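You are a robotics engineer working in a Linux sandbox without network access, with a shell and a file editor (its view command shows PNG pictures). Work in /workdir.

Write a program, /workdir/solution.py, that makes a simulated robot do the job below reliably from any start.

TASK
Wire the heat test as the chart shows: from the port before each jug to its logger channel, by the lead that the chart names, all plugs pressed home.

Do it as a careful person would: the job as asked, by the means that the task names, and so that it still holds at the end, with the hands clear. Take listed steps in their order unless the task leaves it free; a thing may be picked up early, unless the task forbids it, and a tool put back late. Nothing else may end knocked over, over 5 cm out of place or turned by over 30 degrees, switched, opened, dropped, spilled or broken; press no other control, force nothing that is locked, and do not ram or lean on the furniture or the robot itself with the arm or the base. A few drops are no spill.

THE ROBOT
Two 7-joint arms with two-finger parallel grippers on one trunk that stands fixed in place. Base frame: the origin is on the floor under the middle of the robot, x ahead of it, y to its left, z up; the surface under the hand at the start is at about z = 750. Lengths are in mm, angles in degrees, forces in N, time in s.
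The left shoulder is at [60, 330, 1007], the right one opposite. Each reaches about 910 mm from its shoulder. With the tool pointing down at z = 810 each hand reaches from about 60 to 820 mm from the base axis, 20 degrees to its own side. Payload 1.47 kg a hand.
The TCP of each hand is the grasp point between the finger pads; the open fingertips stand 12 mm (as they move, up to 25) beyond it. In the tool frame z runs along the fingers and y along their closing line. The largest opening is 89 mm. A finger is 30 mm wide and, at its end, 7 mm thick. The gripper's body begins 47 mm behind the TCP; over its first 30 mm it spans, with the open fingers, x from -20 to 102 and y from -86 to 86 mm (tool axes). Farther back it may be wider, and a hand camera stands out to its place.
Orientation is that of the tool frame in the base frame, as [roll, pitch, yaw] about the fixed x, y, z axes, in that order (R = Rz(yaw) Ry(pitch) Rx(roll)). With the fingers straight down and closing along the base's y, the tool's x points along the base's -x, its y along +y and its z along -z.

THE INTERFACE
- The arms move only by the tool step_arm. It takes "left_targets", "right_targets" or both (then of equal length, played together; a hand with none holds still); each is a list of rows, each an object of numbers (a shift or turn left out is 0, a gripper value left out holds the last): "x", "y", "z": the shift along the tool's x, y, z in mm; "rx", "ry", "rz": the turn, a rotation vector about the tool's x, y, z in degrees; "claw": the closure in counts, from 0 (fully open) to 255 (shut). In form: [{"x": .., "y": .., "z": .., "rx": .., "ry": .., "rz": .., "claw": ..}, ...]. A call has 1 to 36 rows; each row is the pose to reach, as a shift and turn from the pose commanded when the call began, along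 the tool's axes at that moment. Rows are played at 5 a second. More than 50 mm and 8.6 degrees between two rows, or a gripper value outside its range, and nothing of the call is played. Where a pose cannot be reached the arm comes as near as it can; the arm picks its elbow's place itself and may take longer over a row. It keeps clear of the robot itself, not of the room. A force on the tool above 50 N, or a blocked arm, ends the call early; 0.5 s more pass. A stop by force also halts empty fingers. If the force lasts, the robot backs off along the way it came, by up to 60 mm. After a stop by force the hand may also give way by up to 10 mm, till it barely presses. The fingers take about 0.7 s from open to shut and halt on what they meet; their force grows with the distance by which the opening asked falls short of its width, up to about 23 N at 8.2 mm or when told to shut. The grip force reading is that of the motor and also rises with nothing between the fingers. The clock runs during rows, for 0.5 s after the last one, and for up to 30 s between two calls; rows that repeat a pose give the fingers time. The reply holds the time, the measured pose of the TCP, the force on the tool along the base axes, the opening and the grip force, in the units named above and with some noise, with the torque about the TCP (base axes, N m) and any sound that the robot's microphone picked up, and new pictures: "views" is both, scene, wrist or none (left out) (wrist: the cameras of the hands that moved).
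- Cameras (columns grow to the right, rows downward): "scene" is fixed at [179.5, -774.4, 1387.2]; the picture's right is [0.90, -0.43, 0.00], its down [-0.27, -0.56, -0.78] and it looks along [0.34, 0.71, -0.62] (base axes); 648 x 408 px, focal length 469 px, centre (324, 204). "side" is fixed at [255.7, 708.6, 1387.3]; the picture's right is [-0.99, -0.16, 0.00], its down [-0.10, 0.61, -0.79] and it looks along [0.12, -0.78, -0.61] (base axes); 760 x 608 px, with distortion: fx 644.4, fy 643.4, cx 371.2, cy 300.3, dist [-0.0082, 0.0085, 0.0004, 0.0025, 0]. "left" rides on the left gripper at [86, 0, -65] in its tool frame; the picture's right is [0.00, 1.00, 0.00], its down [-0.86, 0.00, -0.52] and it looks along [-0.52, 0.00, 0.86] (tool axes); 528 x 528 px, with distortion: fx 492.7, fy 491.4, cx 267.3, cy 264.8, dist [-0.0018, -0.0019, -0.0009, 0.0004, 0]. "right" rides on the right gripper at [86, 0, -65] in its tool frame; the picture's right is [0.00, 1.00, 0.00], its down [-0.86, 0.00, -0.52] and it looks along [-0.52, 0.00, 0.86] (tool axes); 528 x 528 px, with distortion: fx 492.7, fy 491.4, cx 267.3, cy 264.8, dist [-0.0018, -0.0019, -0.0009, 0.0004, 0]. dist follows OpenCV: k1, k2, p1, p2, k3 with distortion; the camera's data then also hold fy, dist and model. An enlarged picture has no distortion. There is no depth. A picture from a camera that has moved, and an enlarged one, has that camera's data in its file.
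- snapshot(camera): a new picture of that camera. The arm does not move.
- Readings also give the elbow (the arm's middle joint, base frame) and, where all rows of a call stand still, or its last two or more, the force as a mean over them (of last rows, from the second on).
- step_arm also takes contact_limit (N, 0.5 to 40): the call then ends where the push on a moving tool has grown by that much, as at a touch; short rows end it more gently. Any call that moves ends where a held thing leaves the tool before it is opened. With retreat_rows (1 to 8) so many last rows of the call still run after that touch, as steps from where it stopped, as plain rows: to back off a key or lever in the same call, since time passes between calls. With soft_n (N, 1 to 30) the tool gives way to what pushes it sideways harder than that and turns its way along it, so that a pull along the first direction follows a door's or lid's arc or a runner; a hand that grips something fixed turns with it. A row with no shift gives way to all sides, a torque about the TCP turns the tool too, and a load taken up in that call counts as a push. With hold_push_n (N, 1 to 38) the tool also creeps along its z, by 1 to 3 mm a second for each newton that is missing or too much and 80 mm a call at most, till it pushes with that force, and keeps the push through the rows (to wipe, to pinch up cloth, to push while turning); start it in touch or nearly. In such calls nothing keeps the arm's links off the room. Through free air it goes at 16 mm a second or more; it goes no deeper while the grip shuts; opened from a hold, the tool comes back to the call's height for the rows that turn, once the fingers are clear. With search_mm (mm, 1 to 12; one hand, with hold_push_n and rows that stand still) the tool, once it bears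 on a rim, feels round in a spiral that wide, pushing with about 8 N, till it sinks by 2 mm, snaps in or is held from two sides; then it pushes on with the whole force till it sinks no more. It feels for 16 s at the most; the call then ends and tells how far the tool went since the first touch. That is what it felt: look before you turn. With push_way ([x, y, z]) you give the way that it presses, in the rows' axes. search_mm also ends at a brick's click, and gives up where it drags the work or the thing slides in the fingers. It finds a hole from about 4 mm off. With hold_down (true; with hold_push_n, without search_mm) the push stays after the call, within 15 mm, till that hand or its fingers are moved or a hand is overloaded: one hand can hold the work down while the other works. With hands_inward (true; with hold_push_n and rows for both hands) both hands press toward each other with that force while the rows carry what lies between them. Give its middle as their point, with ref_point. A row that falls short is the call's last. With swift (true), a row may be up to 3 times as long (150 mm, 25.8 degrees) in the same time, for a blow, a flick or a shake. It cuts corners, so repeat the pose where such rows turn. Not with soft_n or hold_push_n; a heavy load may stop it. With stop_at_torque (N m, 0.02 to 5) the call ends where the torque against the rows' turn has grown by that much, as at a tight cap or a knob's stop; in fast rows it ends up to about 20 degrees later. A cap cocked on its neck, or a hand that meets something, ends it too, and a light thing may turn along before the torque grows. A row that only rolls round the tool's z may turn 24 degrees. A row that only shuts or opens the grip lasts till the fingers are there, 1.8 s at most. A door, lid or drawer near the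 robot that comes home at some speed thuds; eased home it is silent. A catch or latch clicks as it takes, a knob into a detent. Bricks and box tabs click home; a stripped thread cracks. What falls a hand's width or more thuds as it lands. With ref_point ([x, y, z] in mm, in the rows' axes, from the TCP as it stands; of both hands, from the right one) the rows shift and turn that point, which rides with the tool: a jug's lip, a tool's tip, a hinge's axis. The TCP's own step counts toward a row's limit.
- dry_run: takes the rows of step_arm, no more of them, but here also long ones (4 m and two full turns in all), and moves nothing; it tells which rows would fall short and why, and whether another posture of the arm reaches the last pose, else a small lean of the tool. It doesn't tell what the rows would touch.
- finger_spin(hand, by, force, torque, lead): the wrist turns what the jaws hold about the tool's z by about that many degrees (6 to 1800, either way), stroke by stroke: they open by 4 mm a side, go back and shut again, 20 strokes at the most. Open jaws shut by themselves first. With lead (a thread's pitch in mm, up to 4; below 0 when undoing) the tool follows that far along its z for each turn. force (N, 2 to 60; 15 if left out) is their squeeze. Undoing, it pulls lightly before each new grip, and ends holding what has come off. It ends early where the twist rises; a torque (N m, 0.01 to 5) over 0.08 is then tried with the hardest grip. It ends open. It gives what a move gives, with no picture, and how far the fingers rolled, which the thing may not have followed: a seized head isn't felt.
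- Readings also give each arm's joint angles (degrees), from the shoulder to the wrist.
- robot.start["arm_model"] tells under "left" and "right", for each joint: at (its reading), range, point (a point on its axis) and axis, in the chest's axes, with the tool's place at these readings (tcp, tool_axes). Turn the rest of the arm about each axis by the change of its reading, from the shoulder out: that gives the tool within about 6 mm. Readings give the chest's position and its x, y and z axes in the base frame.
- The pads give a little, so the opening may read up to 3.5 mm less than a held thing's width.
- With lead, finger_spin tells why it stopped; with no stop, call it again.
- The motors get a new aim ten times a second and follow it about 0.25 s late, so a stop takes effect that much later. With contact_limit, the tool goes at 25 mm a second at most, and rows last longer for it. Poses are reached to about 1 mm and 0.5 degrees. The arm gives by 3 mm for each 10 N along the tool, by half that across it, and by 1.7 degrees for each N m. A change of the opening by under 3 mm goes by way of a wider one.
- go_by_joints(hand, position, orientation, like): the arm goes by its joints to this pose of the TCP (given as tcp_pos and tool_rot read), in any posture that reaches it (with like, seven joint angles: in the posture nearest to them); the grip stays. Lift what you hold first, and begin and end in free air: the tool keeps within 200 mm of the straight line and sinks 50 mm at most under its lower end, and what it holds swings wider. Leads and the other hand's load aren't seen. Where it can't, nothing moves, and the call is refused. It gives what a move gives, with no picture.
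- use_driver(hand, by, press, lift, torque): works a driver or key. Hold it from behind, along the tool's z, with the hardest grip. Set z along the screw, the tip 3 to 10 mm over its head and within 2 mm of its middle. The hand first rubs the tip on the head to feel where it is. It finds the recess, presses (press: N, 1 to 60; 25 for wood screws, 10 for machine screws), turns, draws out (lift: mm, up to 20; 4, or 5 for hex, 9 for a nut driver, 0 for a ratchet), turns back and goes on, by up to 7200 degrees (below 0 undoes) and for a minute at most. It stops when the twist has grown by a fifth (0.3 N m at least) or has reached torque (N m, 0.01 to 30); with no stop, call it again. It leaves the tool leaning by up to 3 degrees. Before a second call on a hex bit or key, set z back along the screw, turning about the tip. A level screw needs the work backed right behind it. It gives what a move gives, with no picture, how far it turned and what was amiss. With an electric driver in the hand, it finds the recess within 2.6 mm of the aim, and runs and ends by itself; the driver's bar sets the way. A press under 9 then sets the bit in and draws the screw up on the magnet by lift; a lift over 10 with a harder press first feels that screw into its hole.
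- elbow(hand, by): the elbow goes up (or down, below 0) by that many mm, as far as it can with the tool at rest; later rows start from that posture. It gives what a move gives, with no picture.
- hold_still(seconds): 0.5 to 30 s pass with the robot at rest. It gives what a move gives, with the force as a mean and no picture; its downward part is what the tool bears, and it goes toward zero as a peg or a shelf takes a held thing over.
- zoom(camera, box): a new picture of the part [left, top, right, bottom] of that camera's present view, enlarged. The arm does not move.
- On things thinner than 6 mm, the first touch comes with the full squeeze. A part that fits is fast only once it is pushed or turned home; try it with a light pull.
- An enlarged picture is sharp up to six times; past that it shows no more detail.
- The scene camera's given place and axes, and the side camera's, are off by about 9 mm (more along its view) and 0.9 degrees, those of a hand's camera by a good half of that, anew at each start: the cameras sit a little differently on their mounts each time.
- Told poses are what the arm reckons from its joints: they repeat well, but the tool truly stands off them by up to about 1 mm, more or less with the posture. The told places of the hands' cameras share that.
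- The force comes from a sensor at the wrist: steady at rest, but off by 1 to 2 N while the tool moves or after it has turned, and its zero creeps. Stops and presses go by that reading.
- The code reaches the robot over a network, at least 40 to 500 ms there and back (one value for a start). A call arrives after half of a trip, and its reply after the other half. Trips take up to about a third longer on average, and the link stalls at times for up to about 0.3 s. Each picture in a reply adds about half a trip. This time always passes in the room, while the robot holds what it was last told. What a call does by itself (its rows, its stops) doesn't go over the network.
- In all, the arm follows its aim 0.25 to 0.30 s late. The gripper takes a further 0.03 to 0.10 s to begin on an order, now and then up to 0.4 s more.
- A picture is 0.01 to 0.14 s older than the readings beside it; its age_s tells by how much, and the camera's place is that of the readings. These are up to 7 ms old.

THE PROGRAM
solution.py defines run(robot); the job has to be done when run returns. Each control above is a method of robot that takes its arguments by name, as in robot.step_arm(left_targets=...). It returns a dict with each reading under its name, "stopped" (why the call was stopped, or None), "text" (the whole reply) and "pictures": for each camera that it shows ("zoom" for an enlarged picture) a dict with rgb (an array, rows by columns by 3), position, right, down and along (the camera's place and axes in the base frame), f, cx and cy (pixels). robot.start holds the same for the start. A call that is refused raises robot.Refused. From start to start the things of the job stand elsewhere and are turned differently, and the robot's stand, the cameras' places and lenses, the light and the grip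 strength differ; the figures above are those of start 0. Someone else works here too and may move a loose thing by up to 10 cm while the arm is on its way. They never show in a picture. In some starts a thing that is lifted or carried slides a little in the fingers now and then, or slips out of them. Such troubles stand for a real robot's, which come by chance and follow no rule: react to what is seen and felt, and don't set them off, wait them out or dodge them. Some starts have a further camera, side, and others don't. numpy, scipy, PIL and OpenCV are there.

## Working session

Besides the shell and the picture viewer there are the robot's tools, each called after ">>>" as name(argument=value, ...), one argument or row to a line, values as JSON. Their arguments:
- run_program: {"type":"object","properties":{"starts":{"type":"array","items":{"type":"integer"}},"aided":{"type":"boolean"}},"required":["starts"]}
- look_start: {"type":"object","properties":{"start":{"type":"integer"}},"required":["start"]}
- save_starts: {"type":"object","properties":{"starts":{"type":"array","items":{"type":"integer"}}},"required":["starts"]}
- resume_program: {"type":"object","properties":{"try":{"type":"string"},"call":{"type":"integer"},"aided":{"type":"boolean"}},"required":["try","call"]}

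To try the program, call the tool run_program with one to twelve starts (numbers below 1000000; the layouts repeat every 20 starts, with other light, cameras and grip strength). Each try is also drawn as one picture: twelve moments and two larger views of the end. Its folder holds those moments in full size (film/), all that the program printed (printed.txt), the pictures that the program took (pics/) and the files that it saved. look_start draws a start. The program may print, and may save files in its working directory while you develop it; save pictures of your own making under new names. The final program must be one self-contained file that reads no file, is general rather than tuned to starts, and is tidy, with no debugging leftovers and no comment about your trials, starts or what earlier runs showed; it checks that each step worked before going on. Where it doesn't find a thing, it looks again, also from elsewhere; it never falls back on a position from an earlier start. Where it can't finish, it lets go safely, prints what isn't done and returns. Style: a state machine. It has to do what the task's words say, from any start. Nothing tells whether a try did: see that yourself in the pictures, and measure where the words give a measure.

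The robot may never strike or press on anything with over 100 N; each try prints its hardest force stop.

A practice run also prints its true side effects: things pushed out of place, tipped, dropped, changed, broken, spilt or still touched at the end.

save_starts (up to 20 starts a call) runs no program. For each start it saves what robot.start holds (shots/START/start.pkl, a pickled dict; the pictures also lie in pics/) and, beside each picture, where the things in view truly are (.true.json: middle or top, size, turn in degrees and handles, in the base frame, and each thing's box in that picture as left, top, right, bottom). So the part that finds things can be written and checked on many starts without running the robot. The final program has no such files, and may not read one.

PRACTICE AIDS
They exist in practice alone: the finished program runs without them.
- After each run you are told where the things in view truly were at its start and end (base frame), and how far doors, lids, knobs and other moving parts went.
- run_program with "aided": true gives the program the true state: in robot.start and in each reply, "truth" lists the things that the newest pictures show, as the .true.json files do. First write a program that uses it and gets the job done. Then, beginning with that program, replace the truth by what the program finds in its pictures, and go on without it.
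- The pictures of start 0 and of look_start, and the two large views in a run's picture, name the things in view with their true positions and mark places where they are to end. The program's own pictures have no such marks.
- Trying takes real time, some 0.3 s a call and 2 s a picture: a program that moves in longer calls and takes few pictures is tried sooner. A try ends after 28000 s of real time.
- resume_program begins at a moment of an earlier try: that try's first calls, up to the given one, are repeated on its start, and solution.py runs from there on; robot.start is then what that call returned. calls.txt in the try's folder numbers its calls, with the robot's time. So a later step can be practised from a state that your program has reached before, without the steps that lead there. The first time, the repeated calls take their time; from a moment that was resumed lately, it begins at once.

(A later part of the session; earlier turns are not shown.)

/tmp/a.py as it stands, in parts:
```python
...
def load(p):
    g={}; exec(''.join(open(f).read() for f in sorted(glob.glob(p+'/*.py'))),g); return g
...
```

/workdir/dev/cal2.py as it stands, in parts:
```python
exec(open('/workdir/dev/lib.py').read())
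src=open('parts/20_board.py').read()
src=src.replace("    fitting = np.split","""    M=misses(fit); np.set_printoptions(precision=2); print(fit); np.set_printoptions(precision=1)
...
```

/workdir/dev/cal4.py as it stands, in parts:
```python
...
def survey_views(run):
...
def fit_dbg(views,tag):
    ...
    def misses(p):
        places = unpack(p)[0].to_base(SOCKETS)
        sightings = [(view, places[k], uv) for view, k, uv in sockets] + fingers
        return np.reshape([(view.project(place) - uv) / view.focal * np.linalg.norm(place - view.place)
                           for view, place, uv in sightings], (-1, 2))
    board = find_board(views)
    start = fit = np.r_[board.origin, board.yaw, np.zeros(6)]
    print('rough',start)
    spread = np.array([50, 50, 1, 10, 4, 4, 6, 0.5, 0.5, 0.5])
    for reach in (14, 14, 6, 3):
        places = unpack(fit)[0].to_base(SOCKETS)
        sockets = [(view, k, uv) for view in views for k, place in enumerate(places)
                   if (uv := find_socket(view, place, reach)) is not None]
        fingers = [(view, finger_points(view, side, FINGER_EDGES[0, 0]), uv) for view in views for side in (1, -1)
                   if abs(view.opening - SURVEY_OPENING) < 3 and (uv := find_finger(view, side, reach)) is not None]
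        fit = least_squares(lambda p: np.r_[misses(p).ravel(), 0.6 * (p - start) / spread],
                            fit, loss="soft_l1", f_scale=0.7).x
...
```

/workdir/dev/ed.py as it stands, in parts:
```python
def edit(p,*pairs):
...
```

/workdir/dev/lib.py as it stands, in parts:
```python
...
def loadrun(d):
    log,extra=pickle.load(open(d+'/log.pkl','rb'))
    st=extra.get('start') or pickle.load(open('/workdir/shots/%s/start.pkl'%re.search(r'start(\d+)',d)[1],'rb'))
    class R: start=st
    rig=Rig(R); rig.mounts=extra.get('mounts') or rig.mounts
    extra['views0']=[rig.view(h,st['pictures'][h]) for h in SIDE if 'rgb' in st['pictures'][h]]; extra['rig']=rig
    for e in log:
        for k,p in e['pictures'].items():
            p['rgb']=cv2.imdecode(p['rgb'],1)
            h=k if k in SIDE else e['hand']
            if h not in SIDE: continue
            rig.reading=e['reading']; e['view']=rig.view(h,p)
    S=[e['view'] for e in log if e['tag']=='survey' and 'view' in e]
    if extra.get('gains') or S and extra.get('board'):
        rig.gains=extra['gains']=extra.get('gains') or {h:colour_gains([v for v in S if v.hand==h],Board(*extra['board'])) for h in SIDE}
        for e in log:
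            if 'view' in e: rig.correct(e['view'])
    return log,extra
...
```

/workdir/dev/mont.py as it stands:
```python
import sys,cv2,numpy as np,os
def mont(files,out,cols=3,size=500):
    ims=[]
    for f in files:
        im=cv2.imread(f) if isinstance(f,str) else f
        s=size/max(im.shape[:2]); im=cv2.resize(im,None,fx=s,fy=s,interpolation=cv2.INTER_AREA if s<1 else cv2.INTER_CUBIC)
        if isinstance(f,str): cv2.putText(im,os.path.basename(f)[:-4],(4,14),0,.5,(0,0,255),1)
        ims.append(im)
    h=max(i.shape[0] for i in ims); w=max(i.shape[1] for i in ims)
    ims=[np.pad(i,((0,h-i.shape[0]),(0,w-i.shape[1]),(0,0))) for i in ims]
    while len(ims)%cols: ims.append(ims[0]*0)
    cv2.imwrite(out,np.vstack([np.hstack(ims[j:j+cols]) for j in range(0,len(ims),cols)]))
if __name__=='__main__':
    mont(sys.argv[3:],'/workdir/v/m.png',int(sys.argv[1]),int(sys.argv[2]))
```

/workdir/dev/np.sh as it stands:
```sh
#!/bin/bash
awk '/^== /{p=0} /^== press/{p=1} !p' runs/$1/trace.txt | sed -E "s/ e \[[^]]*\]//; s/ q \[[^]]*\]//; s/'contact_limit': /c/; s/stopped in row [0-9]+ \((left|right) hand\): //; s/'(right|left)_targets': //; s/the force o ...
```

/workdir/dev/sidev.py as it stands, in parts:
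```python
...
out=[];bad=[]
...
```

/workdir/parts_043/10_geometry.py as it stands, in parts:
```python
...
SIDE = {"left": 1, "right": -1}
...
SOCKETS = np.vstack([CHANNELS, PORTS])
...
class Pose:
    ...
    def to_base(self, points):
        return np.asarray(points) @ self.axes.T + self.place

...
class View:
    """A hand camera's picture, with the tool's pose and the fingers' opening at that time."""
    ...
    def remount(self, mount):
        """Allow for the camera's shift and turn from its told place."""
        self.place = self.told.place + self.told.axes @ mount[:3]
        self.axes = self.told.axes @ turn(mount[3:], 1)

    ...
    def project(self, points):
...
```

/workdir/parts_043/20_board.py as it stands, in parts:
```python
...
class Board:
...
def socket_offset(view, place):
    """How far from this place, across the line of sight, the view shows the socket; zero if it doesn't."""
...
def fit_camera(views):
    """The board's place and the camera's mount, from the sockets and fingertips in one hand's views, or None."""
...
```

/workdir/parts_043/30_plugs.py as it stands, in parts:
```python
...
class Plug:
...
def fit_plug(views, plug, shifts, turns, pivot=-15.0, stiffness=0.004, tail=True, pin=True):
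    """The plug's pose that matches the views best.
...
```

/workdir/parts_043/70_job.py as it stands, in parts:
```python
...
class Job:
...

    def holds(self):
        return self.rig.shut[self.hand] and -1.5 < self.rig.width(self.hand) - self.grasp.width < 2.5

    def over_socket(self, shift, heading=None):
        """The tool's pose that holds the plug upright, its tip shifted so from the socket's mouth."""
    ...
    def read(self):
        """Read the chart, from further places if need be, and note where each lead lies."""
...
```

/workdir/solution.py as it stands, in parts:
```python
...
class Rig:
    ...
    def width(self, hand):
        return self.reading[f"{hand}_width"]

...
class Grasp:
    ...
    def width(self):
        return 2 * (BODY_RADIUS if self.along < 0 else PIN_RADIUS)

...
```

```bash
cd /workdir && cp solution_043.py solution.py && dev/np.sh 046_start145 190 | awk '/^== (aim|pinch|align|enter|verify) .* left/{p=1} /^== (lift|carry|release|withdraw|choose|regrip|find|plan|close_in|revisit|seize)/{p=0} /^== .* right/{p=0} p' | head -120
```

```text
== aim purple left 3 Grasp(along=-15, lean=0, facing=1, roll=0, spare=6)
     fit purple [-91.7 197.3   7.4] head 96 tilt 91.5 s 0.95 moved [-1.2  7.6 -0.1] err [1.5 3.7 3.5] tilt 90
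== pinch purple left 3 
97 left {12, c3} t 179.5 [377.3, 160.6, 784.7] [179.7, -0.2, 96.4] F [-0.2, -0.5, 0.0] w 20.9 
98 left {1} t 180.7 [377.3, 160.7, 784.8] [179.7, -0.2, 96.4] F [0.1, -0.4, -0.2] w 15.5 
99 left {6, c3} t 181.9 [377.5, 159.7, 783.7] [179.7, -0.1, 96.4] F [-0.3, 0.4, 0.5] w 15.5 ["TOUCH
100 left {1} t 183.0 [377.9, 160.7, 783.5] [179.7, -0.1, 96.4] F [0.0, 0.3, -0.1] w 13.7 
== back_off purple left 3 
101 left {1} t 184.2 [377.9, 160.7, 783.5] [179.7, -0.2, 96.4] F [0.4, 0.2, -0.1] w 21.2 
== aim purple left 3 Grasp(along=-15, lean=0, facing=-1, roll=0, spare=6)
     fit purple [-93.  188.2   8.1] head 96 tilt 92.7 s 0.91 moved [-4.2 -2.4  0.6] err [-1.7 -5.3  5. ] tilt 90
== pinch purple left 3 
116 left {11, c3} t 223.9 [376.3, 151.8, 784.9] [179.9, -0.2, -83.5] F [-0.1, 0.0, 0.4] w 21.2 
117 left {1} t 225.2 [376.3, 151.8, 784.9] [179.9, -0.2, -83.5] F [-0.2, -0.1, 0.5] w 16.6 
118 left {6, c3} t 227.2 [376.1, 151.6, 777.7] [-179.8, 0.2, -83.5] F [-0.1, 0.0, 0.1] w 16.6 
119 left {1} t 228.3 [376.3, 151.5, 777.7] [-179.7, 0.2, -83.5] F [0.1, 0.2, 2.4] w 14.8 
== aim purple left 3 
     fit purple [-110.5  146.6    6.1] head 92 tilt 87.7 s 1.03 moved [-0.4  3.8 -1.4] err [ 1.9 -0.2  3.5] tilt 90
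== pinch purple left 3 
138 left {11, c3} t 270.4 [358.9, 91.7, 787.9] [179.9, -45.1, 91.5] F [-0.3, 0.3, 0.2] w 23.0 
139 left {1} t 271.7 [358.9, 91.8, 787.9] [180.0, -45.1, 91.5] F [-0.1, -0.1, 0.2] w 16.6 
140 left {5, c3} t 273.0 [358.6, 91.3, 786.5] [180.0, -45.1, 91.4] F [0.2, 0.0, 0.0] w 16.6 ["TOUCH
141 left {1} t 274.1 [358.5, 91.4, 786.5] [180.0, -45.1, 91.5] F [-0.3, 0.2, -0.1] w 14.0 
== align purple left 3 
145 go_by_joints right {} t 290.6 [341.8, -238.3, 1052.0] [-179.9, 23.6, -121.4] F [1.1, 0.2, 0.0] w 88.6 
146 right {2} t 291.7 [341.2, -239.2, 1051.7] [179.9, 23.7, -121.3] F [0.6, 0.1, 0.3] w 88.6 
147 zoom right {'box': [176, 176, 352, 352]} 2.99 times; it has an f, cx and cy of its own pic 25
148 go_by_joints right {} t 294.3 [362.9, -651.5, 1052.1] [179.9, -20.9, -119.9] F [0.5, 0.2, 0.2] w 88.6 
     fit purple [  8.7 -19.  107.2] head -27 tilt 11.2 s 0.68 moved [ 7.9 -4.6 -0. ] err [ 4.9 -0.   1.3] tilt 1
     mouth [-0.6  2.8 -3.5] held [-14.3  -0.2  26.9] 56.3
== enter purple left 3 
150 left {4, c6} t 296.3 [445.5, -17.9, 880.2] [-179.2, 33.7, 149.1] F [-0.5, -0.2, 0.2] w 14.0 
151 left {10, c11} t 299.2 [447.7, -18.8, 871.4] [-178.7, 34.5, 149.6] F [0.9, 0.6, 8.0] w 14.0 
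152 left {1} t 300.1 [445.3, -17.1, 872.7] [-178.6, 33.7, 149.5] F [0.4, 0.3, 0.1] w 14.0 
153 left {4} t 301.6 [447.2, -18.7, 897.4] [-178.6, 33.8, 149.6] F [0.1, 0.1, -0.5] w 14.0 
== align purple left 3 
154 go_by_joints right {} t 303.9 [398.6, -263.8, 1051.3] [-180.0, 23.5, -106.4] F [0.2, 0.4, 0.5] w 88.6 
155 right {2} t 305.0 [398.5, -264.1, 1052.2] [-179.8, 24.1, -106.3] F [0.4, 0.2, 0.3] w 88.6 
156 zoom right {'box': [176, 176, 352, 352]} 2.99 times; it has an f, cx and cy of its own pic 27
157 go_by_joints right {} t 307.5 [363.5, -651.2, 1052.2] [-180.0, -20.9, -120.2] F [0.4, 0.6, 0.3] w 88.6 
     fit purple [ -4.2  -8.9 104.2] head 153 tilt 14.2 s 0.82 moved [-5.   3.3  0.6] err [1.8 1.9 0.3] tilt 14
     mouth [-0.9  2.9 -3.9] held [-14.4   0.6  27.1] 41.9
== enter purple left 3 
159 left {6, c6} t 310.2 [442.0, -17.7, 872.4] [179.3, 48.0, 148.0] F [-0.3, 0.3, -0.1] w 14.0 
160 left {9, c11} t 312.8 [442.4, -17.3, 860.1] [179.7, 48.0, 148.1] F [-1.0, -2.1, 0.9] w 14.0 
== verify purple left 3 
     fit purple [ -0.1 -12.3  51. ] head 90 tilt 0.0 s 1.11 moved [ 0.8 -0.2 -3.1] err [2.9 2.1 1.2] tilt 0
== aim white left 7 
     fit white [-193.6  299.8    6.6] head 93 tilt 89.0 s 1.1 moved [ 1.4  4.  -0.9] err [2.2 0.  3.9] tilt 90
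== pinch white left 7 
189 left {10, c3} t 360.0 [274.4, 243.4, 788.0] [180.0, -45.1, 92.5] F [0.2, -0.2, -0.2] w 22.7 
190 left {1} t 361.1 [274.4, 243.2, 788.2] [180.0, -45.1, 92.5] F [-0.3, 0.0, 0.4] w 15.5 
191 left {6, c3} t 362.4 [273.9, 243.0, 787.2] [180.0, -45.0, 92.5] F [0.1, 0.2, 0.5] w 15.5 ["TOUCH
192 left {1} t 363.5 [273.8, 243.2, 787.2] [180.0, -45.0, 92.5] F [-0.2, 0.2, 0.5] w 14.4 
== align white left 7 
196 go_by_joints right {} t 379.7 [313.8, -58.3, 1035.5] [-179.8, 23.6, -121.3] F [0.5, 0.2, 0.3] w 88.6 
197 right {2} t 380.9 [313.3, -59.2, 1035.4] [-179.9, 23.7, -121.3] F [0.3, 0.3, 0.0] w 88.6 
198 zoom right {'box': [176, 176, 352, 352]} 2.99 times; it has an f, cx and cy of its own pic 33
199 go_by_joints right {} t 383.9 [363.4, -651.3, 1052.2] [179.8, -21.1, -119.7] F [0.2, 0.4, 0.7] w 88.6 
     fit white [-23.9 165.   88.6] head -169 tilt 1.5 s 0.72 moved [ 3.7 -1.5 -1.1] err [3.3 2.2 1.8] tilt 1
     mouth [ 0.3  2.8 -2.2] held [-14.1   1.2  28.1] 44.0
== enter white left 7 
201 left {4, c6} t 386.0 [412.6, 161.6, 860.6] [178.4, 46.0, 147.7] F [0.1, 0.2, -0.2] w 14.0 
202 left {10, c11} t 389.5 [413.2, 162.1, 847.0] [177.6, 46.0, 147.2] F [-0.5, 0.7, -0.6] w 14.0 
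== verify white left 7 
     fit white [-28.  167.7  37.3] head 90 tilt 0.1 s 0.72 moved [-0.3 -0.1 -2.6] err [1.  1.8 3.5] tilt 0
== aim orange left 0 
     fit orange [-136.4  286.3    6.4] head 96 tilt 88.2 s 1.06 moved [-0.5  3.7 -1.1] err [1.9 0.2 2.7] tilt 90
== pinch orange left 0 
316 left {10, c3} t 593.4 [334.0, 231.4, 788.4] [-179.5, -44.8, 95.9] F [-0.1, 0.1, -0.3] w 22.7 
317 left {1} t 594.6 [333.8, 231.6, 788.5] [-179.4, -44.9, 95.8] F [-1.2, -0.7, 1.6] w 15.8 
318 left {6, c3} t 595.9 [333.1, 231.4, 787.3] [-179.5, -45.1, 95.9] F [-0.2, -0.2, 0.0] w 15.5 ["TOUCH
319 left {1} t 597.0 [333.1, 231.5, 787.4] [-179.6, -45.1, 95.9] F [0.2, 0.0, 0.0] w 14.0 
== align orange left 0 
323 go_by_joints right {} t 615.0 [341.2, -147.9, 1051.7] [-179.7, 23.5, -121.2] F [0.4, -0.4, 1.0] w 88.9 
324 right {2} t 616.1 [342.3, -149.3, 1051.3] [179.6, 24.2, -121.5] F [0.5, -0.3, 0.6] w 88.9 
325 zoom right {'box': [176, 176, 352, 352]} 2.99 times; it has an f, cx and cy of its own pic 51
326 go_by_joints right {} t 619.0 [363.2, -651.8, 1052.1] [-180.0, -21.2, -120.1] F [0.3, 0.4, 0.7] w 88.9 
     fit orange [  4.3  72.5 105.3] head 152 tilt 5.9 s 0.93 moved [ 3.9 -2.9 -2.2] err [3.8 0.7 0.5] tilt 1
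     mouth [-0.4  2.8 -3.2] held [-16.4  -0.2  30.6] 38.9
== enter orange left 0 
328 left {5, c6} t 621.2 [438.8, 76.6, 872.6] [179.2, 51.1, 147.9] F [0.1, 0.3, -0.1] w 13.7 
329 left {10, c11} t 624.0 [438.8, 75.1, 858.9] [179.2, 51.1, 147.8] F [0.0, -0.3, 0.2] w 13.7 
== verify orange left 0 
     fit orange [ 0.3 78.3 70.8] head -90 tilt 0.1 s 1.13 moved [ 0.6  0.6 16. ] err [2.3 1.8 2. ] tilt 1
== verify orange left 0 
     fit orange [-0.3 78.2 50.8] head 90 tilt 0.2 s 0.92 moved [ 0.1  0.4 -4. ] err [1.7 2.6 1. ] tilt 1
== aim yellow left 6 
     fit yellow [-72.3 395.6   5. ] head 85 tilt 88.0 s 1.06 moved [ 3.3  5.7 -9. ] err [1.8 0.2 1.3] tilt 90
== pinch yellow left 6 
368 left {14, c3} t 684.1 [390.9, 341.0, 788.4] [179.7, -44.8, 85.3] F [0.2, 0.0, 0.0] w 23.8 
369 left {1} t 685.2 [391.2, 340.6, 788.6] [-179.9, -44.9, 85.1] F [-0.5, 0.2, 1.0] w 16.6 
370 left {6, c3} t 686.5 [390.4, 340.5, 787.4] [180.0, -44.9, 85.2] F [-0.4, -0.4, 0.4] w 16.6 ["TOUCH
371 left {1} t 687.7 [390.9, 341.5, 787.3] [180.0, -44.9, 85.2] F [-0.5, 0.4, 0.2] w 14.0 
== align yellow left 6 
375 go_by_joints right {} t 702.2 [313.1, 51.7, 1035.7] [-179.8, 23.8, -121.2] F [0.5, -0.4, 0.4] w 88.9 
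376 right {2} t 703.4 [314.3, 50.4, 1035.6] [-179.9, 23.9, -121.3] F [0.4, -0.2, 0.5] w 88.9 
377 zoom right {'box': [176, 176, 352, 352]} 2.99 times; it has an f, cx and cy of its own pic 58
378 go_by_joints right {} t 707.0 [364.0, -650.3, 1051.9] [-179.9, -21.3, -119.9] F [0.3, 0.0, 0.7] w 88.9 
     fit yellow [-25.5 273.3  88.5] head -154 tilt 2.8 s 0.91 moved [ 1.6 -2.  -2.3] err [1.6 1.5 1.7] tilt 3
     mouth [ 0.4  2.4 -1.7] held [-13.1   0.3  27.4] 43.6
== enter yellow left 6 
380 left {4, c6} t 709.0 [413.4, 271.8, 861.1] [175.9, 46.4, 145.8] F [-0.4, 0.1, 0.1] w 13.7 
381 left {10, c11} t 711.8 [413.9, 271.9, 847.9] [176.6, 46.3, 146.3] F [0.2, 0.2, -0.5] w 13.7 
== verify yellow left 6 
     fit yellow [-27.8 278.3  56.2] head 90 tilt 0.0 s 1.24 moved [-0.2  0.8 15.9] err [0.1 1.4 2.4] tilt 1
== verify yellow left 6 
     fit yellow [-28.5 277.7  36.8] head -90 tilt 0.1 s 1.2 moved [-1.   0.3 -3.5] err [-0.7  1.8  3. ] tilt 0
== verify orange left 0 
     fit orange [-0.4 76.4 52.8] head -90 tilt 0.1 s 0.88 moved [-0.  -1.3 -2. ] err [1.6 0.9 3. ] tilt 0
== verify orange left 0 
     fit orange [-1.1 77.5 54.2] head 90 tilt 0.2 s 0.94 moved [-0.7 -0.3 -0.5] err [0.9 1.9 4.5] tilt 0
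== verify orange left 0 
     fit orange [-0.6 76.3 54.4] head -90 tilt 0.1 s 0.97 moved [-0.2 -1.5 -0.4] err [1.4 0.7 4.6] tilt 0
== verify orange left 0 
     fit orange [-0.8 76.4 54.8] head -90 tilt 0.4 s 0.94 moved [-0.4 -1.4  0. ] err [1.2 0.8 5. ] tilt 0
== verify orange left 0 
     fit orange [-0.9 76.8 53.4] head 90 tilt 0.5 s 0.95 moved [-0.5 -1.1 -1.4] err [1.1 1.1 3.6] tilt 0
== verify orange left 0 
     fit orange [-0.9 77.5 53.4] head -90 tilt 0.0 s 0.99 moved [-0.5 -0.3 -1.4] err [1.1 1.9 3.6] tilt 0
```

```bash
cd /workdir && cat > dev/pinch.py <<'EOF'
import re,glob,sys,numpy as np
A=[]
for d in sorted(sum((glob.glob('runs/'+a+'*') for a in sys.argv[1:]),[])):
    try: T=open(d+'/trace.txt').read()
    except: continue
    B=re.split(r'^== ',T,flags=re.M); out=[]
    for i,b in enumerate(B):
        if not b.startswith('pinch'): continue
        L=[l for l in b.split('\n') if 'step_arm' in l]
        P=[eval(re.search(r't [\d.]+ (\[[^]]*\])',l)[1]) for l in L]; W=[float(re.search(r' w ([\d.]+)',l)[1]) for l in L]
        if 'Grasp' in B[i-1].split('\n')[0]: continue
        held=next((re.search(r'held \[([^]]*)\] ([\d.-]+)',x) for x in B[i+1:i+4] if x.startswith('align')),None)
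        out.append('%s%.1f/%.1f%s%s'%(b.split()[2][0],P[-1][2]-778.3,W[-1],'' if B[i+1].startswith('lift') else '!'+B[i+1][:4],'(%d)'%round(float(held[2])-45) if held else ''))
        A.append(P[-1][2]-778.3)
    print(d[5:],*out)
print(np.histogram(A,np.arange(-3,12)))
EOF
python3 dev/pinch.py 031 041 042 046
```

```text
031_start111 r-0.2/14.8(-5) l0.8/14.8(-1) r0.0/14.8(-1) r0.2/14.8(-4) l9.7/2.9!back l0.6/15.2(-5)
031_start113 r2.4/14.7(-3) l0.2/14.7(-2) r0.4/14.7(0) r0.3/14.7(-4) l0.5/14.7(-2) l0.4/14.7(-2) r0.5/14.7(-2)
031_start65 r0.2/14.9(-2) l0.0/14.9(-2) r0.0/14.9(-2) r0.1/14.9(-2) l-0.1/14.9(-2) l-0.3/14.9(-2) r0.2/14.9(-1) r5.8/14.9(-3)
031_start67 r1.9/14.8(1) l0.1/14.8(-1) r0.0/14.8(-2) r0.1/14.8(0) l0.3/14.8(-1) l0.1/14.8(-2) r0.1/14.8(-1)
031_start68 r0.4/14.8(0) l0.4/14.8(-1) r0.1/14.8(0) l0.5/14.8(-1) l0.3/14.8(0) r3.8/14.8(0) r0.1/14.8(-4)
031_start71 r0.2/14.7(-4) l0.1/14.7(-1) r0.2/14.7(-5) r0.1/14.7(-4) l3.6/14.7(-4) l0.1/14.7(0) r0.2/14.7(-2)
031_start73 r0.5/14.8(-1) l-0.1/14.8(-1) r0.4/14.8(1) r0.6/14.8(-2) l0.2/14.8(-2) l-0.1/14.8(-2) r0.5/14.8(-1)
031_start77 r0.2/14.8(2) l0.4/14.8(-1) r0.3/14.8(0) r0.3/14.8(1) l0.3/14.8(-1) r0.2/14.8(-2) l0.2/14.8(-1)
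031_start85 r0.0/14.8(-3) l0.3/14.8(-3) r0.4/14.8(-2) r0.2/14.8(0) l0.2/14.8(-2) l0.3/14.8(-2) r0.1/14.8(-1)
031_start88 r0.3/14.8(1) l0.1/14.8(-2) r0.1/14.8(-2) r0.3/14.8(-2) l2.8/14.8(-2) l0.0/14.8(-2) r0.3/14.8(-1)
031_start91 r0.1/14.7(-1) l0.2/14.7(-2) r0.1/14.7(0) r0.1/14.7(-1) l3.1/14.7(0) l0.2/14.7(0) r0.1/14.7(-3) r0.3/14.7(-5) r0.5/14.7(0)
031_start93 r0.1/14.8(-1) l0.3/14.8(-1) l0.4/14.8(-1) r0.2/14.8(-2) r0.1/14.8(-1) l0.3/14.8(-2) l0.2/14.8(-2) r0.3/14.8(-1)
041_start115 l0.2/14.8(-1) l0.1/14.8(-3) r0.3/14.8(-1) r0.4/14.8(-4) l0.1/14.8(-2) r0.4/14.8(-1)
041_start116 r0.2/14.9(-10) l-0.1/14.9(0) r2.9/15.2(-1) r2.8/14.9(-6) l-0.7/14.9(-1) l-0.3/14.9(-3) r0.2/14.9(-2)
041_start117 r0.4/14.8(-1) l0.3/14.8(-3) r0.4/14.8(-2) r0.4/14.8(-3) l0.1/14.8(-1) l0.0/14.8(-1) r0.4/14.8(0)
041_start118 l0.0/14.7(-4) r0.6/14.7(-3) r0.2/14.7(0) l-0.5/14.7(-1) l0.0/14.7(-1) r0.5/14.7(-1)
041_start119 r0.8/14.8(-7) l0.0/14.8(-2) r0.8/14.8(0) r0.5/14.8(-3) l0.2/14.8(-1) l0.0/14.8(-2) r1.1/14.8(-1)
041_start120 l0.4/14.8(-2) r0.3/14.8(-1) r0.5/14.8(-4) l0.4/14.8(-4) l0.3/14.8(-1) r0.2/14.8(-2)
041_start121 l3.8/14.8(-1) r0.7/14.8(-6) r0.7/14.8(-3) l0.3/14.8(-1) l0.2/14.8(-1) r1.1/14.8(-2)
041_start122 r0.4/14.9(1) l0.2/14.9(-2) l0.4/14.9(-2) r0.3/14.9(-2) r0.4/14.9(-1) l0.2/14.9(-2) l0.2/14.9(-2) r0.2/14.9(0)
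041_start123 l3.5/14.8(-1) r0.2/14.8(-1) r0.3/14.8(-7) l0.5/14.8(-2) l0.2/14.8(-2) r0.1/14.8(-3)
041_start125 r0.0/14.8(-3) l0.1/14.8(-2) r0.1/14.8(-2) l0.2/14.8(-2) r0.5/14.8(-1) r0.2/14.8(-2) l0.1/14.8(-1)
041_start127 r1.6/14.7(-3) l0.7/14.7(-3) r0.2/14.7(0) r0.2/14.7(-1) l0.6/14.7(0) l0.6/14.7(-2) r0.3/14.7(0)
041_start128 r0.1/14.7(0) l0.4/14.7(-3) r0.1/14.7(-2) r0.0/14.7(-5) l3.7/14.7(0) l0.3/14.7(-2) r0.0/14.7(-1)
042_start124 r0.3/14.8(-2) l0.3/14.8 r0.4/14.8(-2) l0.3/14.8 l0.3/14.8(-1) l0.3/14.8(-1) r0.3/14.8(-1) l0.3/14.8(-1) r0.2/14.8(-5)
042_start126 l0.1/14.9(0) r0.4/14.9 r0.3/14.9 l2.1/14.9 r0.3/14.9(0) r0.3/14.9(-2) l0.3/14.9(0) l0.2/14.9(0) r0.4/14.9(-1)
042_start129 r0.3/14.7 l0.2/14.7 l0.3/14.7(-1) r0.5/14.7(0) r0.2/14.7 r0.2/14.7(-5) l0.3/14.7(-3) l0.3/14.7(-1) r0.4/14.7(0)
042_start130 r0.2/14.8(-1) l0.1/14.8(-2) r0.3/14.8(-1) r0.3/14.8 r0.2/14.8(-1) l0.2/14.8(-1) l0.0/14.8 l0.0/14.8 l9.1/14.8(0) r0.5/14.8(0)
042_start134 r0.3/14.9 l0.8/14.9(-3) r0.4/14.9(-1) r0.4/14.9(-2) l0.6/14.9 l0.5/14.9(-1) r0.1/14.9(-6)
046_start145 r0.1/14.8(-2) l8.2/14.0(11) l8.9/14.4(-1) r0.5/14.8(-2) r0.4/14.8(-4) l9.1/14.0(-6) l9.0/14.0(-1) r0.3/14.8(-1)
(array([  0,   0,   9, 188,   4,   5,   6,   0,   1,   0,   0,   2,   4,
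         0]), array([-3, -2, -1,  0,  1,  2,  3,  4,  5,  6,  7,  8,  9, 10, 11]))
```

```bash
cd /workdir && ls -l --time-style=full-iso runs/046_start145 runs/046_start145/pics | cut -c30- | sed -n '1,16p;$p'; cat > /tmp/c7.py <<'EOF'
exec(open('/workdir/dev/lib.py').read())
S=pickle.load(open('dev/sight.pkl','rb'))
def mk(d):
    v=View.__new__(View); v.__dict__.update(d); v.tool=Pose(*d['tool']); v.told=Pose(*d['told']); return v
def refit(e,sz):
    views=[mk(d) for d in e['views']]
    idx=[[(k,uv) for j,k,uv in e['sockets'] if j==i] for i in range(5)]
    fin=[[(p,uv) for j,p,uv in e['fingers'] if j==i] for i in range(5)]
    def misses(p):
        places=Board(p[:3],p[3]).to_base(SOCKETS); out=[]
        for v,s,f in zip(views,idx,fin):
            if not s+f: continue
            v.remount(p[4:]); P=np.array([places[k] for k,_ in s]+[q for q,_ in f]); U=np.array([u for _,u in s+f])
            out.append((v.project(P)-U)/v.focal*np.linalg.norm(P-v.place,axis=1)[:,None])
        return np.vstack(out)
    start=np.r_[e['fit'][:2],750,0,np.zeros(6)]; spread=np.array([50,50,sz,10,4,4,6,.5,.5,.5])
    return least_squares(lambda p:np.r_[misses(p).ravel(),.6*(p-start)/spread],e['fit'],loss='soft_l1',f_scale=.7).x
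for sz in (1,.3,.1):
    E=[]
    for (run,h),e in S.items():
        p=refit(e,sz); err=np.r_[(p[0]-467+25)%50-25,(p[1]+20+25)%50-25,p[2]-750,p[3]]; E.append(err)
        if run=='043_start145' and h=='left': print(p)
    E=np.array(E); print(sz,'rms',np.sqrt((E**2).mean(0)).round(2).tolist(),'max',abs(E).max(0).round(2).tolist())
EOF
time python3 /tmp/c7.py
```

```text
2957 1970-01-01 00:00:00.000000000 +0000 calls.txt
4096 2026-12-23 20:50:01.594693857 +0000 film
2483 1970-01-01 00:00:00.000000000 +0000 film.png
0510 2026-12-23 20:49:34.610695069 +0000 log.pkl
4096 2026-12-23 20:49:31.469591392 +0000 pics
1252 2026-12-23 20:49:34.554695072 +0000 printed.txt
9686 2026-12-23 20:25:21.196798205 +0000 solution.py
7788 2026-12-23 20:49:34.554357973 +0000 trace.txt



74 1970-01-01 00:00:00.000000000 +0000 000_left.json
78 1970-01-01 00:00:00.000000000 +0000 000_left.png
72 1970-01-01 00:00:00.000000000 +0000 000_right.json
49 1970-01-01 00:00:00.000000000 +0000 666_right.png
[469.6 -20.6 754.8   0.5   1.7  -1.7   0.7  -0.3  -0.1  -0.1]
1 rms [1.24, 0.98, 0.8, 0.15] max [3.4, 2.94, 4.79, 0.54]
[470.  -20.6 753.3   0.6   1.5  -1.2   1.5  -0.1  -0.   -0.3]
0.3 rms [1.25, 0.98, 0.47, 0.16] max [3.4, 2.94, 3.35, 0.63]
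[470.8 -20.4 750.1   0.7   0.9  -0.3   3.3   0.2   0.2  -0.3]
0.1 rms [1.28, 0.98, 0.03, 0.17] max [3.76, 2.94, 0.1, 0.73]
real	0m7.555s
user	0m6.426s
sys	0m0.199s
```

```bash
cd /workdir && cat > dev/cal5.py <<'EOF'
exec(open('/workdir/dev/lib.py').read())
S=pickle.load(open('dev/sight.pkl','rb'))
def mk(d):
    v=View.__new__(View); v.__dict__.update(d); v.tool=Pose(*d['tool']); v.told=Pose(*d['told']); return v
def refit(e,sz,w):
    views=[mk(d) for d in e['views']]
    idx=[[(k,uv) for j,k,uv in e['sockets'] if j==i] for i in range(5)]
    fin=[[(p,uv) for j,p,uv in e['fingers'] if j==i] for i in range(5)]
    def misses(p):
        places=Board(p[:3],p[3]).to_base(SOCKETS); out=[]
        for v,s,f in zip(views,idx,fin):
            if not s+f: continue
            v.remount(p[4:]); P=np.array([places[k] for k,_ in s]+[q for q,_ in f]); U=np.array([u for _,u in s+f])
            out.append((v.project(P)-U)/v.focal*np.linalg.norm(P-v.place,axis=1)[:,None]*np.array([w]*len(s)+[1]*len(f))[:,None])
        return np.vstack(out)
    start=np.r_[e['fit'][:2],750,0,np.zeros(6)]; spread=np.array([50,50,sz,10,4,4,6,.5,.5,.5])
    return least_squares(lambda p:np.r_[misses(p).ravel(),.6*(p-start)/spread],e['fit'],loss='soft_l1',f_scale=.7).x
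C=[(1,1),(.1,1),(.2,.4)]
R=[]
runs=[r for r in sorted(os.listdir('runs')) if r[:3] in sys.argv[2:]]
for run in runs:
    log,ex=loadrun('runs/'+run)
    fits={(h,c):refit(S[run.replace('046','043'),h],*c) for h in SIDE for c in C}
    mouths={}; last={}
    for e in log:
        if e['tag']=='align' and 'zoom' not in e['pictures']: mouths[e['socket']]=e
        if e['tag']=='verify': last[e['socket']]=e
    for k,e in last.items():
        a=mouths[k]; h=a['view'].hand; row=[]
        for c in C:
            p=fits[h,c]; m=Board(p[:3],p[3]).to_base(SOCKETS[k]); a['view'].remount(p[4:]); e['view'].remount(p[4:])
            o=socket_offset(a['view'],m); m=m+o
            plug=fit_plug([e['view']],Plug(e['colour'],m+3*Z,-Z),np.diag([.7,.7,10]),[.3*X],pin=False)
            row+=[np.linalg.norm(o) if o.any() else np.nan,m[2]-750-SOCKETS[k,2],plug.shoulder[2]-m[2]]
        R.append((run,k,h,row))
    print(run,np.nanmean(np.abs([r[3] for r in R if r[0]==run]),0).round(2).tolist(),flush=True)
pickle.dump(R,open(sys.argv[1],'wb'))
EOF
(OMP_NUM_THREADS=1 python3 dev/cal5.py /tmp/a.pkl 031 046 > /tmp/a.txt 2>&1 &  OMP_NUM_THREADS=1 python3 dev/cal5.py /tmp/b.pkl 041 042 > /tmp/b.txt 2>&1; wait); tail -3 /tmp/a.txt /tmp/b.txt; python3 - <<'EOF'
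import pickle,numpy as np
np.set_printoptions(precision=2,suppress=True,linewidth=150)
R=pickle.load(open('/tmp/a.pkl','rb'))+pickle.load(open('/tmp/b.pkl','rb'))
A=np.array([r[3] for r in R if '046' not in r[0]])
print(len(A)); print('mean',np.nanmean(A,0)); print('std ',np.nanstd(A,0)); print('max ',np.nanmax(A,0)); print('min ',np.nanmin(A,0)); print((A[:,2::3]>1).sum(0))
print(np.array([r[3] for r in R if '046' in r[0] and r[2]=='left']))
EOF
```

```text
tail: option used in invalid context -- 3
Traceback (most recent call last):
  File "<stdin>", line 3, in <module>
FileNotFoundError: [Errno 2] No such file or directory: '/tmp/a.pkl'
```

```bash
cd /workdir && cat /tmp/a.txt /tmp/b.txt
```

```text
031_start111 [1.38, 0.69, 0.4, 1.07, 0.45, 0.46, 1.15, 0.56, 0.51]
031_start113 [0.57, 0.19, 0.23, 0.44, 0.21, 0.24, 0.52, 0.29, 0.3]
031_start65 [0.88, 0.42, 0.7, 0.95, 0.33, 0.68, 1.06, 0.32, 0.76]
031_start67 [0.64, 0.5, 0.3, 0.72, 0.48, 0.35, 0.77, 0.52, 0.31]
041_start115 [0.49, 0.7, 0.3, 0.81, 0.58, 0.31, 1.15, 0.85, 0.33]
041_start116 [0.85, 0.65, 0.25, 0.89, 0.58, 0.28, 1.04, 0.73, 0.23]
041_start117 [1.06, 0.45, 0.25, 0.81, 0.55, 0.32, 0.78, 0.54, 0.26]
041_start118 [1.93, 0.73, 0.45, 1.86, 0.66, 0.37, 2.04, 0.84, 0.44]
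041_start119 [0.66, 0.56, 0.56, 0.73, 0.44, 0.54, 1.06, 0.83, 0.48]
041_start120 [0.63, 0.64, 0.34, 0.78, 0.56, 0.35, 0.88, 0.64, 0.35]
041_start121 [0.98, 0.76, 0.52, 1.04, 0.73, 0.49, 1.24, 0.9, 0.46]
041_start122 [0.72, 0.26, 0.28, 0.7, 0.28, 0.29, 0.81, 0.34, 0.26]
041_start123 [1.07, 0.47, 0.55, 0.88, 0.41, 0.48, 1.18, 0.58, 0.49]
041_start125 [0.7, 0.15, 0.62, 0.6, 0.13, 0.58, 0.65, 0.13, 0.55]
041_start127 [0.73, 0.55, 0.46, 0.88, 0.48, 0.5, 1.08, 0.68, 0.58]
041_start128 [1.42, 0.62, 0.25, 1.21, 0.51, 0.44, 1.4, 0.53, 0.27]
042_start124 [0.8, 0.17, 0.53, 0.8, 0.17, 0.53, 0.77, 0.15, 0.68]
042_start126 [1.32, 0.87, 0.34, 1.34, 0.84, 0.34, 1.38, 0.85, 0.33]
042_start129 [1.36, 0.69, 0.31, 1.37, 0.68, 0.29, 1.52, 0.63, 0.35]
042_start130 [0.87, 0.96, 0.38, 0.98, 0.72, 0.39, 1.06, 0.8, 0.38]
042_start134 [1.35, 0.55, 0.4, 1.28, 0.57, 0.38, 1.33, 0.49, 0.35]
```

```bash
cd /workdir && md5sum solution.py && python3 dev/cal5.py /tmp/a.pkl 046; python3 - <<'EOF'
import pickle,numpy as np
np.set_printoptions(precision=2,suppress=True,linewidth=150)
R=pickle.load(open('/tmp/a.pkl','rb'))+pickle.load(open('/tmp/b.pkl','rb'))
A=np.array([r[3] for r in R if '046' not in r[0]])
print(len(A)); print('mean',np.nanmean(A,0)); print('std ',np.nanstd(A,0)); print('max ',np.nanmax(A,0)); print('min ',np.nanmin(A,0)); print((A[:,2::3]>1).sum(0))
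print(np.array([r[3] for r in R if '046' in r[0] and r[2]=='left']))
EOF
```

```text
ec55503145836ed650af08062e2fc690  solution.py
046_start145 [2.56, 1.45, 0.67, 1.65, 1.06, 0.6, 1.92, 1.05, 0.78]
136
mean [ 0.99 -0.23 -0.15  1.   -0.21 -0.15  1.14 -0.17 -0.18]
std  [0.58 0.64 0.5  0.48 0.58 0.5  0.51 0.71 0.48]
max  [3.35 1.52 1.19 2.66 1.72 1.24 2.73 1.89 0.9 ]
min  [ 0.15 -1.75 -1.56  0.15 -1.44 -1.64  0.14 -1.59 -1.68]
[1 1 0]
[[ 5.12  0.95  0.36  1.9  -1.06  0.64  2.63 -1.29  0.87]
 [ 4.06  2.02  0.63  2.3   1.22  0.53  2.36  0.61  0.28]
 [ 4.46  1.35  1.65  1.55  0.11  1.22  2.29 -0.42  1.49]
 [ 3.51  2.48 -0.41  2.67  1.81 -0.42  2.3   1.07 -0.92]]
```

```bash
cd /workdir && python3 - <<'EOF'
exec(open('dev/ed.py').read())
edit('parts/20_board.py',("spread = np.array([50, 50, 1, 10, 4, 4, 6, 0.5, 0.5, 0.5])","spread = np.array([50, 50, 0.1, 10, 4, 4, 6, 0.5, 0.5, 0.5])  # the board's place and yaw, then the mount"))
edit('parts/70_job.py',("""    def holds(self):
        return self.rig.shut[self.hand] and -1.5 < self.rig.width(self.hand) - self.grasp.width < 2.5
""","""    def holds(self):
        \"\"\"Whether the plug is between the shut fingers. Near their edge it feels thinner than it is.\"\"\"
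        return self.rig.shut[self.hand] and 0.75 * self.grasp.width < self.rig.width(self.hand) < self.grasp.width + 2.5
"""))
EOF
cat > /tmp/c8.py <<'EOF'
__name__='x'
exec(open('/workdir/dev/cal4.py').read())
for run,h in (('043_start145','left'),('043_start148','right'),('042_start130','left'),('041_start117','left')):
    print(run,fit_camera(survey_views(run)[h]))
EOF
python3 /tmp/c8.py; cat parts/*.py > solution.py; awk 'length>120' solution.py; python3 -m py_compile solution.py; diff solution.py solution_043.py; md5sum solution.py
```

```text
043_start145 (Board(origin=array([470.5, -20.7, 750.1]), yaw=np.float64(0.5918721559797875)), array([ 1. , -0.6,  2.7,  0.1,  0.1, -0.3]))
043_start148 (Board(origin=array([465.1, -19.4, 749.9]), yaw=np.float64(0.24740510041954253)), array([-5. ,  3.5,  1.6,  0.4,  0. , -0.1]))
042_start130 (Board(origin=array([616.5, -69.4, 749.9]), yaw=np.float64(-0.06999757020041172)), array([ 0.9, -1.4, -1.2, -0.5,  0.7,  0.3]))
041_start117 (Board(origin=array([ 466.8, -119.3,  750. ]), yaw=np.float64(0.25192625731701185)), array([ 0.8,  2.6,  1.6,  0. ,  0.5, -0.1]))
267c267
<     spread = np.array([50, 50, 0.1, 10, 4, 4, 6, 0.5, 0.5, 0.5])  # the board's place and yaw, then the mount
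---
>     spread = np.array([50, 50, 1, 10, 4, 4, 6, 0.5, 0.5, 0.5])
1024,1025c1024
<         """Whether the plug is between the shut fingers. Near their edge it feels thinner than it is."""
<         return self.rig.shut[self.hand] and 0.75 * self.grasp.width < self.rig.width(self.hand) < self.grasp.width + 2.5
---
>         return self.rig.shut[self.hand] and -1.5 < self.rig.width(self.hand) - self.grasp.width < 2.5
edaab7da18f5a845d0d890e5adcb7042  solution.py
```

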